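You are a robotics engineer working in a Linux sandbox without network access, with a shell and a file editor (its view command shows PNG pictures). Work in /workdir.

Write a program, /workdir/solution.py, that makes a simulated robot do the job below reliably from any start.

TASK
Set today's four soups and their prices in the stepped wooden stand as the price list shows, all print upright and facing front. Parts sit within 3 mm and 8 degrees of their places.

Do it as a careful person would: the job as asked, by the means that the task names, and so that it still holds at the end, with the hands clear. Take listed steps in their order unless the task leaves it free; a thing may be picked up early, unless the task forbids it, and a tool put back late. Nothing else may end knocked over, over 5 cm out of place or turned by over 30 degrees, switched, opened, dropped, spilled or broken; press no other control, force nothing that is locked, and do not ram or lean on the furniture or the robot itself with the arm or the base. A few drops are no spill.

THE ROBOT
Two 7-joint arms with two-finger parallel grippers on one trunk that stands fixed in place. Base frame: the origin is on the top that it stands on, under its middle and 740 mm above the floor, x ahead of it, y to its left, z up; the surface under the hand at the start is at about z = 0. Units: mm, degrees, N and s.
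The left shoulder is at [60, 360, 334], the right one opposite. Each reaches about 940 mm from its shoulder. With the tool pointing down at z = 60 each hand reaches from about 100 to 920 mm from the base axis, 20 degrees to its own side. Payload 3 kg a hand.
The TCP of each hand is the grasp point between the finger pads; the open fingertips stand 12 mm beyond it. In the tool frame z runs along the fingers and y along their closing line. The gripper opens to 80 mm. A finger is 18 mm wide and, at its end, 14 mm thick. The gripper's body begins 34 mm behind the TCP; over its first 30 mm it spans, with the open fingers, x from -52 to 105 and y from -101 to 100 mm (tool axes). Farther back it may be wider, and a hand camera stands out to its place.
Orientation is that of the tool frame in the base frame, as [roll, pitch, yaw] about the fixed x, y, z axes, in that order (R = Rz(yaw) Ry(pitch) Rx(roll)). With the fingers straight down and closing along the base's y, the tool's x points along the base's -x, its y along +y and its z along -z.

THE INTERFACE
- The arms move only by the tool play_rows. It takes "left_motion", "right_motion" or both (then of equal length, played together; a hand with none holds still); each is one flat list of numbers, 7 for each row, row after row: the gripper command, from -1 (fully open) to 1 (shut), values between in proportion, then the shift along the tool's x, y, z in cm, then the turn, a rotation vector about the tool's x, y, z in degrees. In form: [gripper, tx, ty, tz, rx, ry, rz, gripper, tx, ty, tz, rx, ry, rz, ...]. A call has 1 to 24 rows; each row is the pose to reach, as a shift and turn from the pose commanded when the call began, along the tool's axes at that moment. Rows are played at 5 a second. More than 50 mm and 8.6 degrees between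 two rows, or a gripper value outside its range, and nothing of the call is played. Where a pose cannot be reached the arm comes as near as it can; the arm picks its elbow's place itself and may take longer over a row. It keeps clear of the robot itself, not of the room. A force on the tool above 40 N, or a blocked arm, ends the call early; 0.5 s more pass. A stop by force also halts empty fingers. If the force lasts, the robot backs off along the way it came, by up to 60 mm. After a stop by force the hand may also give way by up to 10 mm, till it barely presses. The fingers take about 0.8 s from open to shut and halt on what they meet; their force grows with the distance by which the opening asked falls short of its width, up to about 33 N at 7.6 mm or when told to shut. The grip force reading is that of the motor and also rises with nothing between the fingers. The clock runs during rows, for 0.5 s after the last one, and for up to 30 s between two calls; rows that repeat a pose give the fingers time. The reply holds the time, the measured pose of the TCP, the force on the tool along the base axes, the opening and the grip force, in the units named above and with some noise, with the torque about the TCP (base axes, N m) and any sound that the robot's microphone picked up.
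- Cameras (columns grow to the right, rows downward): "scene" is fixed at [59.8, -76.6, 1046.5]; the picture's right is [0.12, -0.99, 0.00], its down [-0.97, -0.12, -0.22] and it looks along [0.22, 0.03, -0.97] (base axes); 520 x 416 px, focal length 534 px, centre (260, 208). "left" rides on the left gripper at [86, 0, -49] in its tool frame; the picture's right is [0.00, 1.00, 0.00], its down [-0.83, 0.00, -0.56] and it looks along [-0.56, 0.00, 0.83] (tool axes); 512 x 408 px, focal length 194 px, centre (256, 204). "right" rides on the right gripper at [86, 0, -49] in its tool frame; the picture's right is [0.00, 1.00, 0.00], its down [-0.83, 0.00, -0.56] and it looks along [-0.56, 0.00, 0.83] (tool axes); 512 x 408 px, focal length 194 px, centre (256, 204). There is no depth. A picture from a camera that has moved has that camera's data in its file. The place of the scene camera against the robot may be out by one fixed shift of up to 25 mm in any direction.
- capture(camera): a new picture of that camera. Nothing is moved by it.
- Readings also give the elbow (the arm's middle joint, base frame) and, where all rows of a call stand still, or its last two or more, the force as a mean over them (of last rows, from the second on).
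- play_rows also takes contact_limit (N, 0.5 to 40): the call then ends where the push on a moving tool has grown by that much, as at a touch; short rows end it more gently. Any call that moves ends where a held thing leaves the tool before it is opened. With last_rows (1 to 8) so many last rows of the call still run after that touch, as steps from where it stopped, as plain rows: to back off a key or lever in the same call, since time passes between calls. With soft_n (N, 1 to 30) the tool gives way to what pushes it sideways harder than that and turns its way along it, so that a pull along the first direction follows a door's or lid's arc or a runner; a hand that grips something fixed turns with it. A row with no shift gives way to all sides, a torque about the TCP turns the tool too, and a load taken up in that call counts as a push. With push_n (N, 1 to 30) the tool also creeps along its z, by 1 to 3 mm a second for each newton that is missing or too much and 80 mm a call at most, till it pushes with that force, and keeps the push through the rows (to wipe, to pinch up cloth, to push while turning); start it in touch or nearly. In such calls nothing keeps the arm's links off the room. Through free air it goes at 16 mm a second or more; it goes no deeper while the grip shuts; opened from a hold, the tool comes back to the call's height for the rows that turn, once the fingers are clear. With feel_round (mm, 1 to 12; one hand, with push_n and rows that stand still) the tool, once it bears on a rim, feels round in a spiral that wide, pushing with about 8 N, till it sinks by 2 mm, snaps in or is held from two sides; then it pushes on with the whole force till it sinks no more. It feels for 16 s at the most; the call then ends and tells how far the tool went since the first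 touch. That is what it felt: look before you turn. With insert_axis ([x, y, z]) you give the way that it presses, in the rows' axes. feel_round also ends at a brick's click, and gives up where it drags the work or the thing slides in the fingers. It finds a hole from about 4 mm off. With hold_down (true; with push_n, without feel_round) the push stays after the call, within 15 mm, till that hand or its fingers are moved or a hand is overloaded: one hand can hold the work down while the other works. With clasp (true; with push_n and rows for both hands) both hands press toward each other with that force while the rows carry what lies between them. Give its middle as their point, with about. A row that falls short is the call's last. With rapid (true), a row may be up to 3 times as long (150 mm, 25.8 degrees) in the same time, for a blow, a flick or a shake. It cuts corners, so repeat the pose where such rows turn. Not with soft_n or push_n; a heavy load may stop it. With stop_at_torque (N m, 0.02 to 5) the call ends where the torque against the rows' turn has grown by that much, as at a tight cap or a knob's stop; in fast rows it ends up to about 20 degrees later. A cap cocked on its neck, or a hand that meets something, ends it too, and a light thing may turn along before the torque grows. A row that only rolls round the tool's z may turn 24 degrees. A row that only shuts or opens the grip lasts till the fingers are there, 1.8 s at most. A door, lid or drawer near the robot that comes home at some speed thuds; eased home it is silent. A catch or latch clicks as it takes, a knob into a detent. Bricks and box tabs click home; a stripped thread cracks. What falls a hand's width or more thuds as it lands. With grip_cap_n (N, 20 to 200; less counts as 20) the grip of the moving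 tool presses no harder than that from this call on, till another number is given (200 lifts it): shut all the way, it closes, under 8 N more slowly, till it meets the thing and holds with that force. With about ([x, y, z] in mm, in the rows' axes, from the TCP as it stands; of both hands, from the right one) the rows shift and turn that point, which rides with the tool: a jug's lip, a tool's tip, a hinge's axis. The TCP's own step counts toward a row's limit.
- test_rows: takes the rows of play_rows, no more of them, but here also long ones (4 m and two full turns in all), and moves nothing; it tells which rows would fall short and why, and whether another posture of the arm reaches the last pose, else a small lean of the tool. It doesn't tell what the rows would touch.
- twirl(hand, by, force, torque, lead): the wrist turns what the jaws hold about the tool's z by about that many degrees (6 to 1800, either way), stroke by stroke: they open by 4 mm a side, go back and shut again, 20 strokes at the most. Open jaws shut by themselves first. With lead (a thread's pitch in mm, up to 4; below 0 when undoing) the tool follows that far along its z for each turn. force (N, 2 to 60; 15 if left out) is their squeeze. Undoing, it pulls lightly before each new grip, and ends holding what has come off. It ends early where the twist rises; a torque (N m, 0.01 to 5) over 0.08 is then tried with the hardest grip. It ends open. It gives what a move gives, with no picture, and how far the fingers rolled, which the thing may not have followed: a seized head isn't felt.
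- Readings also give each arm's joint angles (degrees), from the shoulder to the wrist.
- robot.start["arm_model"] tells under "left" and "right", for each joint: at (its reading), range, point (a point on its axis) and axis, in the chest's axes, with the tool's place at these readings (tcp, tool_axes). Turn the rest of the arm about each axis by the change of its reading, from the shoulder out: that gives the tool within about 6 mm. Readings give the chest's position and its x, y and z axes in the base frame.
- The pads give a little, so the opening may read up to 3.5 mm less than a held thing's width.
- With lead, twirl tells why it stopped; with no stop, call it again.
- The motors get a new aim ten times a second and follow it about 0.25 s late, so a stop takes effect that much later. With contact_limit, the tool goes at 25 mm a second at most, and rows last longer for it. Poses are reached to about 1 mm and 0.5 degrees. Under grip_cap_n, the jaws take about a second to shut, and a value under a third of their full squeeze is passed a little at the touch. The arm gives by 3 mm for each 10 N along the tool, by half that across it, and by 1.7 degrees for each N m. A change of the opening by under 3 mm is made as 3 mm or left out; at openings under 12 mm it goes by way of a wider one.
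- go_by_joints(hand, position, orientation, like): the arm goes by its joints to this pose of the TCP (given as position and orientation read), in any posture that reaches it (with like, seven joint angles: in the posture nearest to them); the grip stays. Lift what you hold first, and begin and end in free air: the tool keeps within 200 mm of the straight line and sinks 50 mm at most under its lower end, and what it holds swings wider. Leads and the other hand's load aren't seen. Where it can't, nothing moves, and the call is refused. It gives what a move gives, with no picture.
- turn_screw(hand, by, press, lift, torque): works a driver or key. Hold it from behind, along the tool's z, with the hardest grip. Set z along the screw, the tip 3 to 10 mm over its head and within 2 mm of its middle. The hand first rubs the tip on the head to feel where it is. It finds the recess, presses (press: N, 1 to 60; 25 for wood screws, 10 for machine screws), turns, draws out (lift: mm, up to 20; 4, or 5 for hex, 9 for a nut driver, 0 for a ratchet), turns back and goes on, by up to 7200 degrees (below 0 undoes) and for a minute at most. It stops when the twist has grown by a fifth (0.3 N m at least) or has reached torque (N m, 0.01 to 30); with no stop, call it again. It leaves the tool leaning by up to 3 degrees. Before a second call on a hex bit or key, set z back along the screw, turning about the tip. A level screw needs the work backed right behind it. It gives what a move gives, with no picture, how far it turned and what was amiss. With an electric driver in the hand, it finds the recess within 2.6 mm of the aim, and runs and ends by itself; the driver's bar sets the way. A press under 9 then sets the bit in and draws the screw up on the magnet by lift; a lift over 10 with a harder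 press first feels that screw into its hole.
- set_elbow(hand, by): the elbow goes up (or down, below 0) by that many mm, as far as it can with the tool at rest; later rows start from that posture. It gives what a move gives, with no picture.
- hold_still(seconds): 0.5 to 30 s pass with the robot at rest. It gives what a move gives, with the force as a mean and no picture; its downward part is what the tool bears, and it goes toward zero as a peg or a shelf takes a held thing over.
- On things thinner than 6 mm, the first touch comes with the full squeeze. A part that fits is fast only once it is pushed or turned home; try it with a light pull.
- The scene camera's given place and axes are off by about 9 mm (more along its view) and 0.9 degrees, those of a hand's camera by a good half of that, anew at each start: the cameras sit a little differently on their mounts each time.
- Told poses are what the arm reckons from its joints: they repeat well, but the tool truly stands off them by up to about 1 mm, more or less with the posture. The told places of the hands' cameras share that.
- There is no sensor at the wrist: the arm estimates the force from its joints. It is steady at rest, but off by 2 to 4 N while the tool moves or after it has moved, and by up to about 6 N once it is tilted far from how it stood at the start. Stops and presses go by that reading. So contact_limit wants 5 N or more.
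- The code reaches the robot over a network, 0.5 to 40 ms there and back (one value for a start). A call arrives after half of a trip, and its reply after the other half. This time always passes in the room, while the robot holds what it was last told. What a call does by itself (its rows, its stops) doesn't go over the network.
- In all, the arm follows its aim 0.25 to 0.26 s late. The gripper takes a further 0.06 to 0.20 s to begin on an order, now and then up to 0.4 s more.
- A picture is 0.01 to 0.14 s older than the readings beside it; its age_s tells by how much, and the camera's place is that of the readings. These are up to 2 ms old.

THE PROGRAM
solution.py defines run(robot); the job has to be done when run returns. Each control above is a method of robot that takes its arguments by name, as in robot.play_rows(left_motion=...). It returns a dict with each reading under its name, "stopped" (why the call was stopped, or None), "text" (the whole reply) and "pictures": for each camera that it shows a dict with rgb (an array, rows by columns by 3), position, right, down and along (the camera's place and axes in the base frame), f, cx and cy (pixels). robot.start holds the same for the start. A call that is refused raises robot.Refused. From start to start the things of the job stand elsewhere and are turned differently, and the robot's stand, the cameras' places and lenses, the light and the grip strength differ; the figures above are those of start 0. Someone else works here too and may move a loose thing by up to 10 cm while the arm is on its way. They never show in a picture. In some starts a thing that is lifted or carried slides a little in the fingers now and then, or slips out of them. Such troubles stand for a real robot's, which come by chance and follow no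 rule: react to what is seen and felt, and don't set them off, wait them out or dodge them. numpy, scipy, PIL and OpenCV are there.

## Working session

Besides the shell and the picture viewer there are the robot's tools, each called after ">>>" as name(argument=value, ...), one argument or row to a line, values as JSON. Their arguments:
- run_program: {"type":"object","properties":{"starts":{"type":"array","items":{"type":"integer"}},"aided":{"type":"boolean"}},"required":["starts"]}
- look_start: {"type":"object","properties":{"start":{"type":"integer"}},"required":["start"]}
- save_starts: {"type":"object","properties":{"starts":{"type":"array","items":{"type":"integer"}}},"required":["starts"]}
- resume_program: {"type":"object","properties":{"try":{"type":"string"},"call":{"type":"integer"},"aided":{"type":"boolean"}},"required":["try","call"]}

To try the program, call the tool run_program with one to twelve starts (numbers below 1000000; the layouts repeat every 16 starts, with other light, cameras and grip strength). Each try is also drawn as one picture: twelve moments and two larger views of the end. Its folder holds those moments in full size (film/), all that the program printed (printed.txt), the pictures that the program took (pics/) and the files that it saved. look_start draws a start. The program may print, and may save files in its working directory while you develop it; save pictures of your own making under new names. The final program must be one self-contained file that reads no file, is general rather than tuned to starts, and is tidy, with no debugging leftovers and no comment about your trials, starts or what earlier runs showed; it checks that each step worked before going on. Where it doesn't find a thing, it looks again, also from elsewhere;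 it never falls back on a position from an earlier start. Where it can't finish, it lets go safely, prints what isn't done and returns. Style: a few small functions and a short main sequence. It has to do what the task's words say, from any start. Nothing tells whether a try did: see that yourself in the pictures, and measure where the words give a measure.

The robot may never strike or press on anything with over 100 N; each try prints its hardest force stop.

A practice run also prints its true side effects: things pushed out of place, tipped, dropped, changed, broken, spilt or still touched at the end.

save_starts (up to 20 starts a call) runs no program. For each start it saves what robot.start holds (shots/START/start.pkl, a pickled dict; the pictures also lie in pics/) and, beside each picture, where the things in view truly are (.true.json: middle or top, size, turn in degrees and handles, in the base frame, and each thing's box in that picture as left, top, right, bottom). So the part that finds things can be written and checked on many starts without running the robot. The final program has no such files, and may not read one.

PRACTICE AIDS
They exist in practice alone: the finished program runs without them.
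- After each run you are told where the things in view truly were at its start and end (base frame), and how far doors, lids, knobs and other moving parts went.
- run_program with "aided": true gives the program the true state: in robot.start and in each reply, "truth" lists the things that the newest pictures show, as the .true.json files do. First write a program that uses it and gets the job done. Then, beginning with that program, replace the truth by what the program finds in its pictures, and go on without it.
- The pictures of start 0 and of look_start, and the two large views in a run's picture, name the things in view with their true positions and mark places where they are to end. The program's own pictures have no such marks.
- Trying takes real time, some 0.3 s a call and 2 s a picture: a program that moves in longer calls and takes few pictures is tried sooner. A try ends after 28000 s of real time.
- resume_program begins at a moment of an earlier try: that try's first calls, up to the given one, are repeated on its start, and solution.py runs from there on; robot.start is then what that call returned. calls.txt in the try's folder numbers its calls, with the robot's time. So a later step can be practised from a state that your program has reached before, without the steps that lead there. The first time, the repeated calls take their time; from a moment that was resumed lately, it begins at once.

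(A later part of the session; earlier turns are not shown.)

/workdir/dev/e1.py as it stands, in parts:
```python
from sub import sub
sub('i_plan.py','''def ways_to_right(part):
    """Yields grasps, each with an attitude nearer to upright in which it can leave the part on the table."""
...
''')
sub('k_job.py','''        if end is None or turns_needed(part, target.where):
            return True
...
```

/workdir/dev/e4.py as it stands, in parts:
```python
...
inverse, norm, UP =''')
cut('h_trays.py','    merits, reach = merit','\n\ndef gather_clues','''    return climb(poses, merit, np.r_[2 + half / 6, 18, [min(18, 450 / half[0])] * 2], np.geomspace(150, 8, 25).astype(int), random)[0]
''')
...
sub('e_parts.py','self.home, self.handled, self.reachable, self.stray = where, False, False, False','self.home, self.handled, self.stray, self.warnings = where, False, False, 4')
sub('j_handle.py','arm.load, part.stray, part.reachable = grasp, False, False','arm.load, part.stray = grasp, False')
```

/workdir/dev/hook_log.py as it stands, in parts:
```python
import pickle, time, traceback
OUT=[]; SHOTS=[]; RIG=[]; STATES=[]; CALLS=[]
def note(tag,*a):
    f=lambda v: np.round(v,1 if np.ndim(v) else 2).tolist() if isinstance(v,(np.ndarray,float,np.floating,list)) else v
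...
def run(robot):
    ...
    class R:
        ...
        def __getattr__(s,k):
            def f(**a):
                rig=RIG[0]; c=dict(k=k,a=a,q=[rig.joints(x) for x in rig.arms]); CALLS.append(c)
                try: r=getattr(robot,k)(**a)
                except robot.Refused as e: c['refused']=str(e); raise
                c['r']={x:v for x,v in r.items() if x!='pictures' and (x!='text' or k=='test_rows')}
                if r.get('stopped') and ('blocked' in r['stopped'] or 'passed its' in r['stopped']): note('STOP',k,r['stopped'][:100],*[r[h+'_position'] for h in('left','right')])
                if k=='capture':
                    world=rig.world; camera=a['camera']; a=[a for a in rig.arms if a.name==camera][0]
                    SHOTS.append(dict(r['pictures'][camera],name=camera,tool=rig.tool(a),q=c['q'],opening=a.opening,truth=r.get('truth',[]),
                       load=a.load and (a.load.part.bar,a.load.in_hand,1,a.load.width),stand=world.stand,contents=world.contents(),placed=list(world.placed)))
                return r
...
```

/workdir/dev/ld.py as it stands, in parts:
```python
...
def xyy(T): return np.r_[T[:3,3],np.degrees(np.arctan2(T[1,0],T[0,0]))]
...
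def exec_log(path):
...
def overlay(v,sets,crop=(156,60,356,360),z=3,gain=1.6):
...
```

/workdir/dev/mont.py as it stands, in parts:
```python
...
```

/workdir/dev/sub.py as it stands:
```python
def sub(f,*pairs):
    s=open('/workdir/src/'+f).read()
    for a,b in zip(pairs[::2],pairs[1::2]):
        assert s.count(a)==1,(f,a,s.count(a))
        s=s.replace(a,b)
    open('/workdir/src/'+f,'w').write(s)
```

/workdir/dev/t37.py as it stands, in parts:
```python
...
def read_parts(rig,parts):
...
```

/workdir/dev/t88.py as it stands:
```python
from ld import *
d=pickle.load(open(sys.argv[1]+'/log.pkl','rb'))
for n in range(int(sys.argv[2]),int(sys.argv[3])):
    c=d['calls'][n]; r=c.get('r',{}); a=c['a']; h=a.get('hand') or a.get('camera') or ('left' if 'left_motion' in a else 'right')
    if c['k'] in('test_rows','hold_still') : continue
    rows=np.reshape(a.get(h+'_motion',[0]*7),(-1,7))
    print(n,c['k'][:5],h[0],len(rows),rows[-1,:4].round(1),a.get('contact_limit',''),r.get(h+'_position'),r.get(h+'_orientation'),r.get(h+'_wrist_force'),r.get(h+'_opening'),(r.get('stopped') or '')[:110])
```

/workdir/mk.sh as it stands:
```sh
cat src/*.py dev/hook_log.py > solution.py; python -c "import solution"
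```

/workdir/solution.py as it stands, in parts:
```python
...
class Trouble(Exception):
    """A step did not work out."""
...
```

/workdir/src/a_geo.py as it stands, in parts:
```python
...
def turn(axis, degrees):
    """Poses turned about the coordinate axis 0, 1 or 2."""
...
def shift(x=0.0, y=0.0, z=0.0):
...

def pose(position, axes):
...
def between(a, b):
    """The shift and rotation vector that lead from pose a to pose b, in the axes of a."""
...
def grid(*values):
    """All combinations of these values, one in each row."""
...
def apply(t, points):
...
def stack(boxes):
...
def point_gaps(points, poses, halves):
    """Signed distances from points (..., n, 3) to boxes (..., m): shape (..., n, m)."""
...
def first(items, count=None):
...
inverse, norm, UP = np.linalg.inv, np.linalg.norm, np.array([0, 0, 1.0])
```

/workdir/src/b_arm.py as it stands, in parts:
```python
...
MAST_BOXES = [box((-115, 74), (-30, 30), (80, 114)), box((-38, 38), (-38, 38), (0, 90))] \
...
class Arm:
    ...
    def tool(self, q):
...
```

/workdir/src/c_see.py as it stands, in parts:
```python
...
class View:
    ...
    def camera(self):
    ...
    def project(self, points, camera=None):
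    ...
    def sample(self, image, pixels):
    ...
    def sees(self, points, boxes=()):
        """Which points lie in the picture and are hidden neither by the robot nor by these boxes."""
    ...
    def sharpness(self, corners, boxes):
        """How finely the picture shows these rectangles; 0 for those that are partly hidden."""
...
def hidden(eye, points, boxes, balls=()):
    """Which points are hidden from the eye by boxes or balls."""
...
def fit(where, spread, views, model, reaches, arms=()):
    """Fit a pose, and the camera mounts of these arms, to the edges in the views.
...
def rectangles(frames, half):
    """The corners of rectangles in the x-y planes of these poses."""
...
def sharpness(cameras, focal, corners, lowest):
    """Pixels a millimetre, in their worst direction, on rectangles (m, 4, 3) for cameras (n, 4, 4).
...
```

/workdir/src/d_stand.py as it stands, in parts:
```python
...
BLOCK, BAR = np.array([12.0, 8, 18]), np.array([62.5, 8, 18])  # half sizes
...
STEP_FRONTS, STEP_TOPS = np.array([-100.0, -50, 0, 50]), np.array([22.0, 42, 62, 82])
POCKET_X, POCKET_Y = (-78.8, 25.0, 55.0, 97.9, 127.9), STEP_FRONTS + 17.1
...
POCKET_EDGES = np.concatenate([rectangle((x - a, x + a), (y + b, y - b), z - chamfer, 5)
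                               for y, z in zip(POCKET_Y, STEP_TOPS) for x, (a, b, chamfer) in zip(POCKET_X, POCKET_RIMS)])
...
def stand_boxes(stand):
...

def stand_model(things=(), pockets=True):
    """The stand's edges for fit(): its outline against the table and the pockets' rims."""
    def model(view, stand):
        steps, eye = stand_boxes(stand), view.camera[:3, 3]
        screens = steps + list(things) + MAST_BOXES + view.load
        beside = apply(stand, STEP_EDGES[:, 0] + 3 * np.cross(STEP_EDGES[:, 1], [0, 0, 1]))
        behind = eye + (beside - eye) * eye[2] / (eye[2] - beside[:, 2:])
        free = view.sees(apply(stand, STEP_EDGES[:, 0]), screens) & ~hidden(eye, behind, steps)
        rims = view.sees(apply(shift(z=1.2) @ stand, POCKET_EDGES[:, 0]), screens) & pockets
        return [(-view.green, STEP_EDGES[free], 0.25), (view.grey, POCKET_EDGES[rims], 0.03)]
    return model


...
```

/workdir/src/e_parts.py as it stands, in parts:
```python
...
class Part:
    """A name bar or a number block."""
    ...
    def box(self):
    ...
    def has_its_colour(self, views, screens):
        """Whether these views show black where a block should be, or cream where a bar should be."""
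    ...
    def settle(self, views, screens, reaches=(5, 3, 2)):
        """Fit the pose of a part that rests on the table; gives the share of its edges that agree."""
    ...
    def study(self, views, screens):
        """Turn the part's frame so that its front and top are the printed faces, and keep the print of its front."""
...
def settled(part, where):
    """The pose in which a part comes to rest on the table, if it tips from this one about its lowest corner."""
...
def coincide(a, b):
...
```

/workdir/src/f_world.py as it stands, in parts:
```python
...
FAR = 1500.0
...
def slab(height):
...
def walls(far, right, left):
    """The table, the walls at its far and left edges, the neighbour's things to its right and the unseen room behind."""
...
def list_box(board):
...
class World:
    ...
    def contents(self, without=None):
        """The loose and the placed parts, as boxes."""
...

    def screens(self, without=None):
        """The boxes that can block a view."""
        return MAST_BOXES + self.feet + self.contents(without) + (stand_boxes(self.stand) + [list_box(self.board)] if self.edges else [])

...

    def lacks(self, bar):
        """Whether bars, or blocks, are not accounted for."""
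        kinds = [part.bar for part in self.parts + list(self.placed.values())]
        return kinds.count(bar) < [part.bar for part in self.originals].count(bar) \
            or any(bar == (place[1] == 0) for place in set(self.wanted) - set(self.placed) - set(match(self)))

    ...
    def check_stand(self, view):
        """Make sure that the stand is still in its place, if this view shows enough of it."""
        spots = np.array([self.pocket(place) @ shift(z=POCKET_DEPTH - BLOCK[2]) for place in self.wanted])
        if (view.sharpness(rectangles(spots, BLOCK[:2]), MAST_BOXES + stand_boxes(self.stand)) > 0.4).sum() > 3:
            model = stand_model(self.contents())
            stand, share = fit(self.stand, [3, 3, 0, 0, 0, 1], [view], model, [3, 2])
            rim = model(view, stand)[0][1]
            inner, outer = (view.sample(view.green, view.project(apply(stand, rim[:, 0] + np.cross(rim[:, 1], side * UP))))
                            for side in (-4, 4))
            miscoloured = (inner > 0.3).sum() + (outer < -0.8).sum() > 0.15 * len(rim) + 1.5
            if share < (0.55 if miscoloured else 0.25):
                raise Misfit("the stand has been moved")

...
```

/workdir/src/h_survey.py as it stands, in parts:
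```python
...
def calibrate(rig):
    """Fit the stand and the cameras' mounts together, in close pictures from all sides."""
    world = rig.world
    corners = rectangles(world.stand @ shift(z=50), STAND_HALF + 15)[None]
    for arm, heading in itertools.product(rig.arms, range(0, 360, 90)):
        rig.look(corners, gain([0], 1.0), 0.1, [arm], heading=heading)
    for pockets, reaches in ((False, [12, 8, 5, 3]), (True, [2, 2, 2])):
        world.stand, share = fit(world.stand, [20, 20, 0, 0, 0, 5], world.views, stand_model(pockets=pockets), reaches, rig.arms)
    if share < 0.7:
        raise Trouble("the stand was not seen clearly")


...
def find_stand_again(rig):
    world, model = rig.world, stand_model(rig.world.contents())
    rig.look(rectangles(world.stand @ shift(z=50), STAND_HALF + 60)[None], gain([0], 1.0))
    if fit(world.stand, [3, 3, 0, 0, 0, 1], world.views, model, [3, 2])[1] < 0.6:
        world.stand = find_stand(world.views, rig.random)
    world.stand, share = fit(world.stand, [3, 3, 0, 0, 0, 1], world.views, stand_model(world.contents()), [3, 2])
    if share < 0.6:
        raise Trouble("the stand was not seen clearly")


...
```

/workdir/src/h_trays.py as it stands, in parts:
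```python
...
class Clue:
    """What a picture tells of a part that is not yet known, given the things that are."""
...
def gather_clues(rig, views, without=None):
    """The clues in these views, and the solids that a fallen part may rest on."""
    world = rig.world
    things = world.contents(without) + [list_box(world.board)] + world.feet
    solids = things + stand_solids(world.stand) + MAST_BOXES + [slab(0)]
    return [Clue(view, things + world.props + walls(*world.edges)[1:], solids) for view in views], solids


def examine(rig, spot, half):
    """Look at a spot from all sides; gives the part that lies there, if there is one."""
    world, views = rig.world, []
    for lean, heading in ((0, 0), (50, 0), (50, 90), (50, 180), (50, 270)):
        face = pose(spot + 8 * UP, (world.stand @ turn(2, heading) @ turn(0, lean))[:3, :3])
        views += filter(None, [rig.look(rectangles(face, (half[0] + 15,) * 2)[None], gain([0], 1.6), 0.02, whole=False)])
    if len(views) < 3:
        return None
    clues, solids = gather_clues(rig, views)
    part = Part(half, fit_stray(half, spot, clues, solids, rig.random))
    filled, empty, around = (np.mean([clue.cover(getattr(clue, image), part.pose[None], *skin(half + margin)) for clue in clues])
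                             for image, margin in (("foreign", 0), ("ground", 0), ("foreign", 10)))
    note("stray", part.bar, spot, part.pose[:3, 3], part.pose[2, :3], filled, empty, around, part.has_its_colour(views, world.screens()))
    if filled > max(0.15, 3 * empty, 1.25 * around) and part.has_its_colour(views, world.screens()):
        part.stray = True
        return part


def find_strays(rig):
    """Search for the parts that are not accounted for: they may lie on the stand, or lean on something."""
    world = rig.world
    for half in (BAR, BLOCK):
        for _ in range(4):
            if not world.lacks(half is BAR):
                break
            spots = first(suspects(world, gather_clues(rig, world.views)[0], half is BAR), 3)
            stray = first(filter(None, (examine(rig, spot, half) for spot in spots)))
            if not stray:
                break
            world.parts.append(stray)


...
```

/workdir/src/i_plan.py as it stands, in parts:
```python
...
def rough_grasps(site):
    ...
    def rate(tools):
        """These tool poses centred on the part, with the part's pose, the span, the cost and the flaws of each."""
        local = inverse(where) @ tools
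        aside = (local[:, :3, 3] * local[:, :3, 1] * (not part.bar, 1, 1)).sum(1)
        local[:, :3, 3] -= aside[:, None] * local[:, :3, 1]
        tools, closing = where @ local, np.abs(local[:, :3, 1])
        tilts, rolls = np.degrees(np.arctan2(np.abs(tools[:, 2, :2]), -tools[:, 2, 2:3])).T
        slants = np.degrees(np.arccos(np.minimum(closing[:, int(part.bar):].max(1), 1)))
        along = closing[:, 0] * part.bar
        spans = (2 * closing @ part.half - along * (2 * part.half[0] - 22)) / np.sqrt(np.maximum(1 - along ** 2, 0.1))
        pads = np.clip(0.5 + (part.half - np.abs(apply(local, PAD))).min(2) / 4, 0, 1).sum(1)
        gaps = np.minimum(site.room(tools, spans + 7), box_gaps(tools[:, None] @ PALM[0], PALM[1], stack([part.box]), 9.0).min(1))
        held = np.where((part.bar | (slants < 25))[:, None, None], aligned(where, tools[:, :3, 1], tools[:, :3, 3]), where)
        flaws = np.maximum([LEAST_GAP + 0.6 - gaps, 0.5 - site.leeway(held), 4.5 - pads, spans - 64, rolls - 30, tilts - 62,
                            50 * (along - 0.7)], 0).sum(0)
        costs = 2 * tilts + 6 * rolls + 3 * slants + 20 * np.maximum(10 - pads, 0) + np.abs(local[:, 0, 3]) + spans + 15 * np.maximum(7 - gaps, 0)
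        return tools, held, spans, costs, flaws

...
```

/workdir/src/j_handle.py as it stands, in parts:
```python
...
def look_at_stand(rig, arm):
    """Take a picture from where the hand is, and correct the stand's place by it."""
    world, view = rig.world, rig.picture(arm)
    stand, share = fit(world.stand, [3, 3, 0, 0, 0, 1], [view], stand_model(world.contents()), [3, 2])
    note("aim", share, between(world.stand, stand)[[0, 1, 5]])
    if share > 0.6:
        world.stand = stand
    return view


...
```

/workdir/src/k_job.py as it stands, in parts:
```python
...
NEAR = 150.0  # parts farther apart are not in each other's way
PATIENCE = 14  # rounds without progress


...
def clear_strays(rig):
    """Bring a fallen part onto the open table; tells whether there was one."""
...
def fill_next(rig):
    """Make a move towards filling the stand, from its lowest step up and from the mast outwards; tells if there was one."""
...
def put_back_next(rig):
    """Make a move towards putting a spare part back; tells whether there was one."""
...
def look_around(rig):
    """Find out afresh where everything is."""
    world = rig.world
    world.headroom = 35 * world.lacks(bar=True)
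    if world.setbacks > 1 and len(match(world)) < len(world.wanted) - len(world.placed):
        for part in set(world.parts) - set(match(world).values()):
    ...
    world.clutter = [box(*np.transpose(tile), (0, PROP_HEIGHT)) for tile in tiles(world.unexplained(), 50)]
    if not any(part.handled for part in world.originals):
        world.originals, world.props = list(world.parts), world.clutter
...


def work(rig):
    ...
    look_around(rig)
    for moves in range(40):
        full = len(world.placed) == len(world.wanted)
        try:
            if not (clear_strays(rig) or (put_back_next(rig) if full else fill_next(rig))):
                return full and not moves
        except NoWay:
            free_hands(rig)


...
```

View /tmp/o.png

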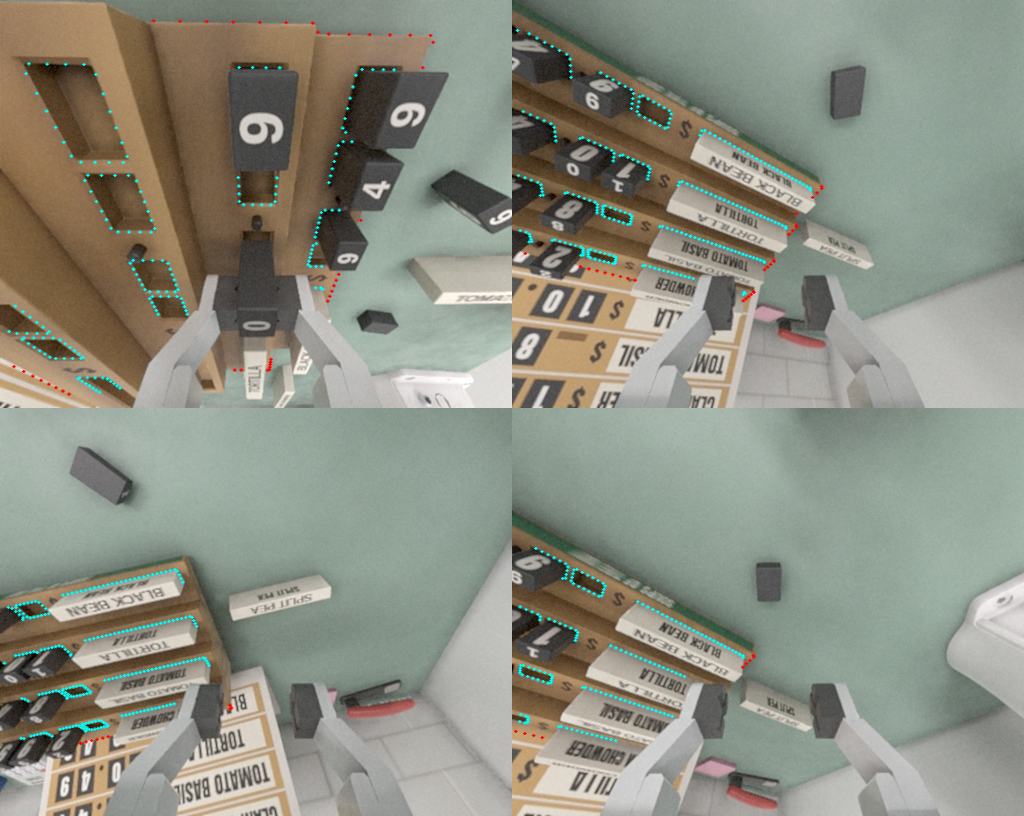

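```bash
cd /workdir/dev; cat > e2.py <<'E'
from sub import sub
sub('d_stand.py','''def stand_model(things=(), pockets=True):
    """The stand's edges for fit(): its outline against the table and the pockets' rims."""
    def model(view, stand):
        steps, eye = stand_boxes(stand), view.camera[:3, 3]
        screens = steps + list(things) + MAST_BOXES + view.load
''','''def stand_model(things=(), pockets=True):
    """The stand's edges for fit(): its outline against the table, and the pockets' rims unless a bar outshines them."""
    def model(view, stand):
        eye, solids = view.camera[:3, 3], stand_boxes(stand) + list(things)
        screens = solids + MAST_BOXES + view.load
''','''~hidden(eye, behind, steps)
        rims = view.sees(apply(shift(z=1.2) @ stand, POCKET_EDGES[:, 0]), screens) & pockets
''','''~hidden(eye, behind, solids)
        rims = apply(shift(z=1.2) @ stand, POCKET_EDGES[:, 0])
        rims = view.sees(rims, screens) & pockets & (point_gaps(rims, *stack([slab(0)] + [thing for thing in things if thing[1] is BAR])) > 3).all(1)
''')
sub('f_world.py','''    def screens(self, without=None):''','''    def fit_stand(self, views):
        """The stand's pose fitted to these views, the share of its edges that agree, and the model used."""
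        model = stand_model(self.contents() + [list_box(self.board)])
        return *fit(self.stand, [3, 3, 0, 0, 0, 1], views, model, [3, 2]), model

    def screens(self, without=None):''','''            model = stand_model(self.contents())
            stand, share = fit(self.stand, [3, 3, 0, 0, 0, 1], [view], model, [3, 2])
''','''            stand, share, model = self.fit_stand([view])
''')
sub('j_handle.py','''    stand, share = fit(world.stand, [3, 3, 0, 0, 0, 1], [view], stand_model(world.contents()), [3, 2])
''','''    stand, share, _ = world.fit_stand([view])
''')
sub('h_survey.py','''    world, model = rig.world, stand_model(rig.world.contents())
''','''    world = rig.world
''','''    if fit(world.stand, [3, 3, 0, 0, 0, 1], world.views, model, [3, 2])[1] < 0.6:''','''    if world.fit_stand(world.views)[1] < 0.6:''',
'''    world.stand, share = fit(world.stand, [3, 3, 0, 0, 0, 1], world.views, stand_model(world.contents()), [3, 2])
''','''    world.stand, share, _ = world.fit_stand(world.views)
''')
E
python e2.py
cat > t90.py <<'E'
from ld import *
rnd=np.random.default_rng(0); R=[]
for path in sys.argv[2:]:
    d,rig,w,view=exec_log(path); k=first(i for i,s in enumerate(d['shots']) if s['stand'] is not None and len(s['contents'])>5)
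    for i in range(k,len(d['shots']),2):
        v=view(i); s=v.s; C=[(c[0],BAR if c[1][0]>30 else BLOCK) for c in s['contents']]; st=s['stand']; v.load=[(v.tool@v.held.in_hand,v.held.part.half+3)] if v.held else []
        spots=np.array([st@shift(POCKET_X[c],POCKET_Y[r],STEP_TOPS[r]) for r,c in w.wanted])
        if (v.sharpness(rectangles(spots, BLOCK[:2]), MAST_BOXES + stand_boxes(st)) > 0.4).sum() <= 3: continue
        row=[]
        for L in (0,10,25,60):
            a=rnd.uniform(0,6.28); T=st@shift(L*np.cos(a),L*np.sin(a)); C2=[((T@inverse(st)@c[0]) if c[0][2,3]>25 else c[0],c[1]) for c in C]
            M=stand_model(C2+[list_box(w.board)]); T2,share=fit(T,[3,3,0,0,0,1],[v],M,[3,2]); E=M(v,T2); n=len(E[0][1])+len(E[1][1]); E=E[0][1]
            out=np.cross(E[:,1],UP); g=[v.sample(v.green,v.project(apply(T2,E[:,0]+k*out))) for k in(-4,4)] if len(E) else np.zeros((2,0))
            row.append((share,n,len(E),(g[0]>0.3).sum()+(g[1]<-0.8).sum(),norm(between(st,T2)[:2]),s['tool'][2,3]<150 and bool(v.held)))
        R.append(row)
pickle.dump(np.array(R,float),open(sys.argv[1],'wb'))
E
(timeout 550 python t90.py /tmp/r1.pkl ../runs/031_start98 ../runs/031_start97 & timeout 550 python t90.py /tmp/r2.pkl ../runs/031_start110 ../runs/031_start99; wait)
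python - <<'E'
import pickle,numpy as np
R=np.concatenate([pickle.load(open('/tmp/r%d.pkl'%i,'rb')) for i in(1,2)]); np.set_printoptions(precision=2,suppress=True,linewidth=150)
mis=R[...,3]>0.15*R[...,2]+1.5; print(len(R)); print(np.percentile(R[...,0],[0,1,5,50,90,99],axis=0).T); print(mis.mean(0))
print('alarm',(R[...,0]<np.where(mis,.55,.25)).mean(0)); print(R[np.argsort(R[:,0,0])[:8],0]); ins=R[:,0,5]>0
print('held',ins.sum(),np.percentile(R[ins,0,0],[0,5,50]),np.percentile(R[ins,0,4],[50,90,99]),np.percentile(R[ins,0,1],[0,5,50]))
E
```

```text
279
[[0.49 0.52 0.64 0.86 0.97 0.99]
 [0.   0.03 0.06 0.27 0.55 0.7 ]
 [0.   0.   0.04 0.16 0.37 0.62]
 [0.   0.   0.01 0.14 0.27 0.45]]
[0.   0.84 0.92 0.93]
alarm [0.   0.77 0.95 0.98]
[[  0.49 127.    24.     0.     0.91   1.  ]
 [  0.51 175.    40.     0.     1.05   1.  ]
 [  0.52 196.    33.     0.     1.1    1.  ]
 [  0.52 192.    20.     1.     0.57   1.  ]
 [  0.53 207.    31.     0.     0.19   1.  ]
 [  0.54 227.    71.     0.     1.22   0.  ]
 [  0.55 166.    29.     0.     0.67   1.  ]
 [  0.56 182.    17.     0.     0.48   1.  ]]
held 37 [0.49 0.52 0.75] [0.5  1.06 1.19] [ 41.  93. 160.]
```

```bash
cd /workdir/dev; python t88.py ../runs/031_start107 226 241; cat > t91.py <<'E'
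from ld import *
d,rig,w,view=exec_log('../runs/031_start107')
S=[s for s in d['states'] if s['kind']=='survey'][0]
for bar,P,*_ in S['parts']:
    if norm(P[:2,3]-(100,240))<170: print(bar,xyy(P), apply(P,grid((-1,1),(-1,1),[0])*(BAR if bar else BLOCK))[:,:2].round().tolist())
print([a.shoulder for a in rig.arms])
for i in (44,45,46):
    print([(t['name'][:8],t['centre'],t['yaw']) for t in d['shots'][i]['truth'] if 'tomato' in t['name']])
v=view(44); P=[p for b,p,*_ in S['parts'] if b and norm(p[:2,3]-(106,233))<9][0]
a=overlay(v,[(apply(P,grid((-1,1),(-1,1),(-1,1))*BAR),(0,0,255)),(apply(shift(*rig.arms[1].shoulder[:2]),96*turn(2,np.arange(0,360,6))[:,:3,0]),(255,0,0))],crop=(0,0,512,408),z=2)
cv2.imwrite('/tmp/o.png',a)
E
python t91.py
```

```text
226 play_ r 2 [-0.4  0.   0.   0. ]  [422.3, 10.2, 179.8] [160.8, -31.4, -123.2] [-0.8, -0.2, -1.1] 55.4 
227 go_by r 1 [0 0 0 0]  [196.8, 243.4, 224.9] [178.8, 26.5, -26.0] [-1.7, 0.3, -0.1] 55.4 
228 go_by r 1 [0 0 0 0]  [196.7, 243.7, 154.6] [178.6, 26.6, -26.1] [-1.1, 0.1, -0.6] 55.4 
230 captu r 1 [0 0 0 0]  None None None None 
232 play_ r 5 [-0.4 -4.3  2.2  2.2] 8.0 [144.1, 244.6, 154.8] [178.7, 26.5, -25.7] [-0.8, 0.1, 0.6] 55.4 
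234 play_ r 9 [-0.4  4.4 -0.2  8.8] 8.0 [144.1, 244.8, 57.0] [179.2, 26.2, -25.4] [-2.5, -0.3, -1.4] 55.4 
236 play_ r 10 [-0.4  1.2 -0.   2.4] 8.0 [143.6, 245.3, 29.6] [178.6, 26.6, -25.7] [-1.8, -1.3, -0.5] 55.4 
237 play_ r 2 [1. 0. 0. 0.]  [143.2, 244.4, 29.7] [178.3, 26.5, -24.8] [-2.3, -3.4, -0.7] 21.6 stopped in row 1 (left hand): the force on the tool passed its limit at 40 N (the readings are from after the 
238 play_ r 1 [ 1.  -1.2 -0.  -2.5] 20.0 [143.0, 244.5, 29.7] [177.8, 26.4, -24.0] [-1.9, 0.6, -0.9] 20.9 stopped in row 1 (right hand): the force on the tool changed by as much as was asked; the commanded pose now l
239 play_ r 2 [-0.4  0.   0.   0. ]  [144.4, 245.0, 29.9] [178.5, 26.5, -25.7] [-1.8, -0.2, -0.6] 55.0 
240 play_ r 2 [-0.4 -1.2  0.1 -2.4]  [143.6, 244.7, 56.6] [179.1, 26.5, -25.5] [-1.4, -0.5, -2.0] 55.0 
True [ 105.95  232.87   18.   -160.53] [[162.0, 261.0], [168.0, 246.0], [44.0, 220.0], [50.0, 204.0]]
True [213.9  290.32  18.    82.65] [[214.0, 227.0], [198.0, 229.0], [230.0, 351.0], [214.0, 353.0]]
[array([  59.9, -360.1,  333.9]), array([ 59.9, 359.9, 333.9])]
[('tomato b', [107.0, 234.0, 18.0], -160.0)]
[('tomato b', [97.0, 252.0, 18.0], 172.0)]
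[('tomato b', [97.0, 252.0, 18.0], 172.0)]
```

View /tmp/o.png

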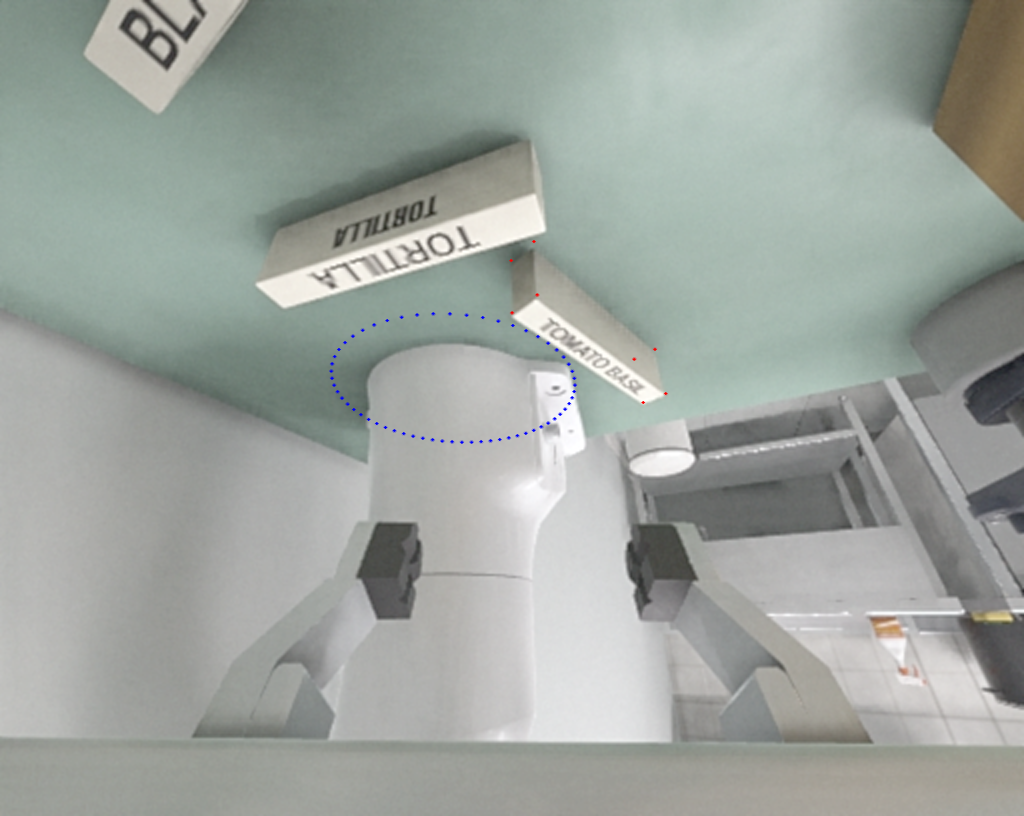

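```bash
cd /workdir/dev; cat > e3.py <<'E'
from sub import sub
sub('i_plan.py','50 * (along - 0.7)]','50 * part.bar * (along + 0.12 - closing[:, 1:].max(1))]')
sub('h_trays.py','''    return [Clue(view, things + world.props + walls(*world.edges)[1:], solids) for view in views], solids
''','''    beyond = [box((-FAR, -50), (-FAR, FAR), (-1, 0)), box((-FAR, FAR), (-FAR, world.edges[1] + 10), (-1, 0))]
    return [Clue(view, things + world.props + walls(*world.edges)[1:] + beyond, solids) for view in views], solids
''','''    if filled > max(0.15, 3 * empty, 1.25 * around) and part.has_its_colour(views, world.screens()):
        part.stray = True
        return part
''','''    if filled > max(0.15, 3 * empty, 1.6 * around) and part.has_its_colour(views, world.screens()):
        level = Part(half, settled(part, part.pose))
        rests = coincide(part.pose, level.pose)
        if world.begun() or rests and abs(level.pose[2, 2]) > 0.99:
            part.stray = not (rests and level.settle(views, world.screens()) > 0.6 and coincide(part.pose, level.pose))
            return part if part.stray else level
''','''            stray = first(filter(None, (examine(rig, spot, half) for spot in spots)))
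            if not stray:
                break
            world.parts.append(stray)
''','''            part = first(filter(None, (examine(rig, spot, half) for spot in spots)))
            if not part:
                break
            world.parts.append(part)
            if not part.stray:
                part.study(world.views, world.screens(part))
                read_parts(rig, [part])
''')
sub('f_world.py','''    def lacks(self, bar):''','''    def begun(self):
        return any(part.handled for part in self.originals)

    def lacks(self, bar):''')
sub('k_job.py','if not any(part.handled for part in world.originals):','if not world.begun():',
'''    for moves in range(40):
        full = len(world.placed) == len(world.wanted)
        try:
            if not (clear_strays(rig) or (put_back_next(rig) if full else fill_next(rig))):
                return full and not moves
''','''    counts = []
    while counts[-DETOURS:].count(len(world.placed)) < DETOURS and len(counts) < 60:
        counts.append(len(world.placed))
        full = len(world.placed) == len(world.wanted)
        try:
            if not (clear_strays(rig) or (put_back_next(rig) if full else fill_next(rig))):
                return full and len(counts) == 1
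''','''PATIENCE = 14  # rounds without progress
''','''PATIENCE, DETOURS = 14, 8  # rounds without progress, and moves without progress in a round
''')
E
python e3.py; (timeout 560 python t37.py 11 8 > /tmp/a.txt 2>&1 &  timeout 560 python t37.py 7 13 > /tmp/b.txt 2>&1; wait); cut -c1-700 /tmp/a.txt /tmp/b.txt
```

```text
11 35s 18 l306 SWEEP[75. 27.][-0.1 -0.1 -1. ](81)>R[215 291][390 385] r193>R[182 261][495 350] l36>00 l93>02 r76>R[ 272 -537][ 285 -560] r97>03 l54>04 l9>R[420 217][495 315] l35>10 r66>R[ 399 -424][ 425 -490] r34>11 r43>12 l48>13 r9>R[ 443 -154][ 390 -175] r37>14 l83>20 l113>R[ 506 -191][ 390 -175] r37>22 l89>R[  88 -162][ 285 -175] l57>23 l82>R[ 209 -213][ 250 -175] l47>24 r124>R[297 255][460 350] l74>30 l49>31 r33>32 r278>R[ 209 -396][ 285 -560] r109>33 r274>34
8 20s 18 r64>02 l212>03 l72>04 l76>00 r72>12 r161>R[ 463 -177][ 390 -245] l48>11 l92>R[ 236 -324][ 285 -385] l98>13 l71>14 r173>10 l47>22 r76>23 l56>24 l299>R[ 53 209][425 315] l35>20 r86>32 l19>R[ 167 -100][ 180 -105] l43>31 r39>33 r42>34 l28>30
7 31s 18 l282 SWEEP[ 23. 138.][ 0.   0.1 -1. ](31)>R[272 418][495 455] l329>R[ 97 -17][ 320 -350] l86>04 r67>03 l108>02 l240>R[210 442][ 425 -210] r35>00 l236>14 l77>13 r41>12 l33>10 l47>11 r90>24 r141>23 l105>20 l129>22 l250>34 l234>33 r197>30 r142>32 r134>31
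13 61s 18 l290 SWEEP[-99. -99.][-0.  -0.1  1. ](49)>R[429 368][ 460 -140] r98>04 r101>R[454 -14][ 460 -315] r52>03 l92>02 l295>00 r167>14 r112>13 r56>R[438  52][ 460 -315] r67>12 r82>11 r45>10 r114>24 r261>23 l91>R[126 -32][ 180 -105] r151>22 l105>20 r168>R[ 44 161][ 180 -105] l282>34 l71>R[ 207 -283][ 285 -210] r330>33 r232>32 r66>31 l204>30
```

```bash
cd /workdir; python - <<'E'
s=open('dev/hook_log.py').read()
s=s.replace("""                try: r=getattr(robot,k)(**a)
""","""                if rig.reading['time']>CAP[0] and k=='hold_still': CAP[0]+=150; rig.world.setbacks=99; raise Trouble('time cap')
                try: r=getattr(robot,k)(**a)
""").replace("CALLS=[]\n","CALLS=[]; CAP=[4500]\n",1)
open('dev/hook_log.py','w').write(s)
E
sh mk.sh; python -c "
import ast;ast.parse(open('solution.py').read())"; tail -c 300 solution.py; rm -f runs/031_start104/log.pkl runs/031_start108/log.pkl
```

```text
ots=SHOTS,states=STATES,calls=CALLS,start=dict(robot.start),stand=world.stand,board=world.board,edges=world.edges,clutter=world.clutter,wanted=world.wanted,
            mounts={a.name:a.mount_error for a in rig.arms},parts=[(p.bar,p.pose,p.sharp,p.print) for p in world.parts]),open('log.pkl','wb'))
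```

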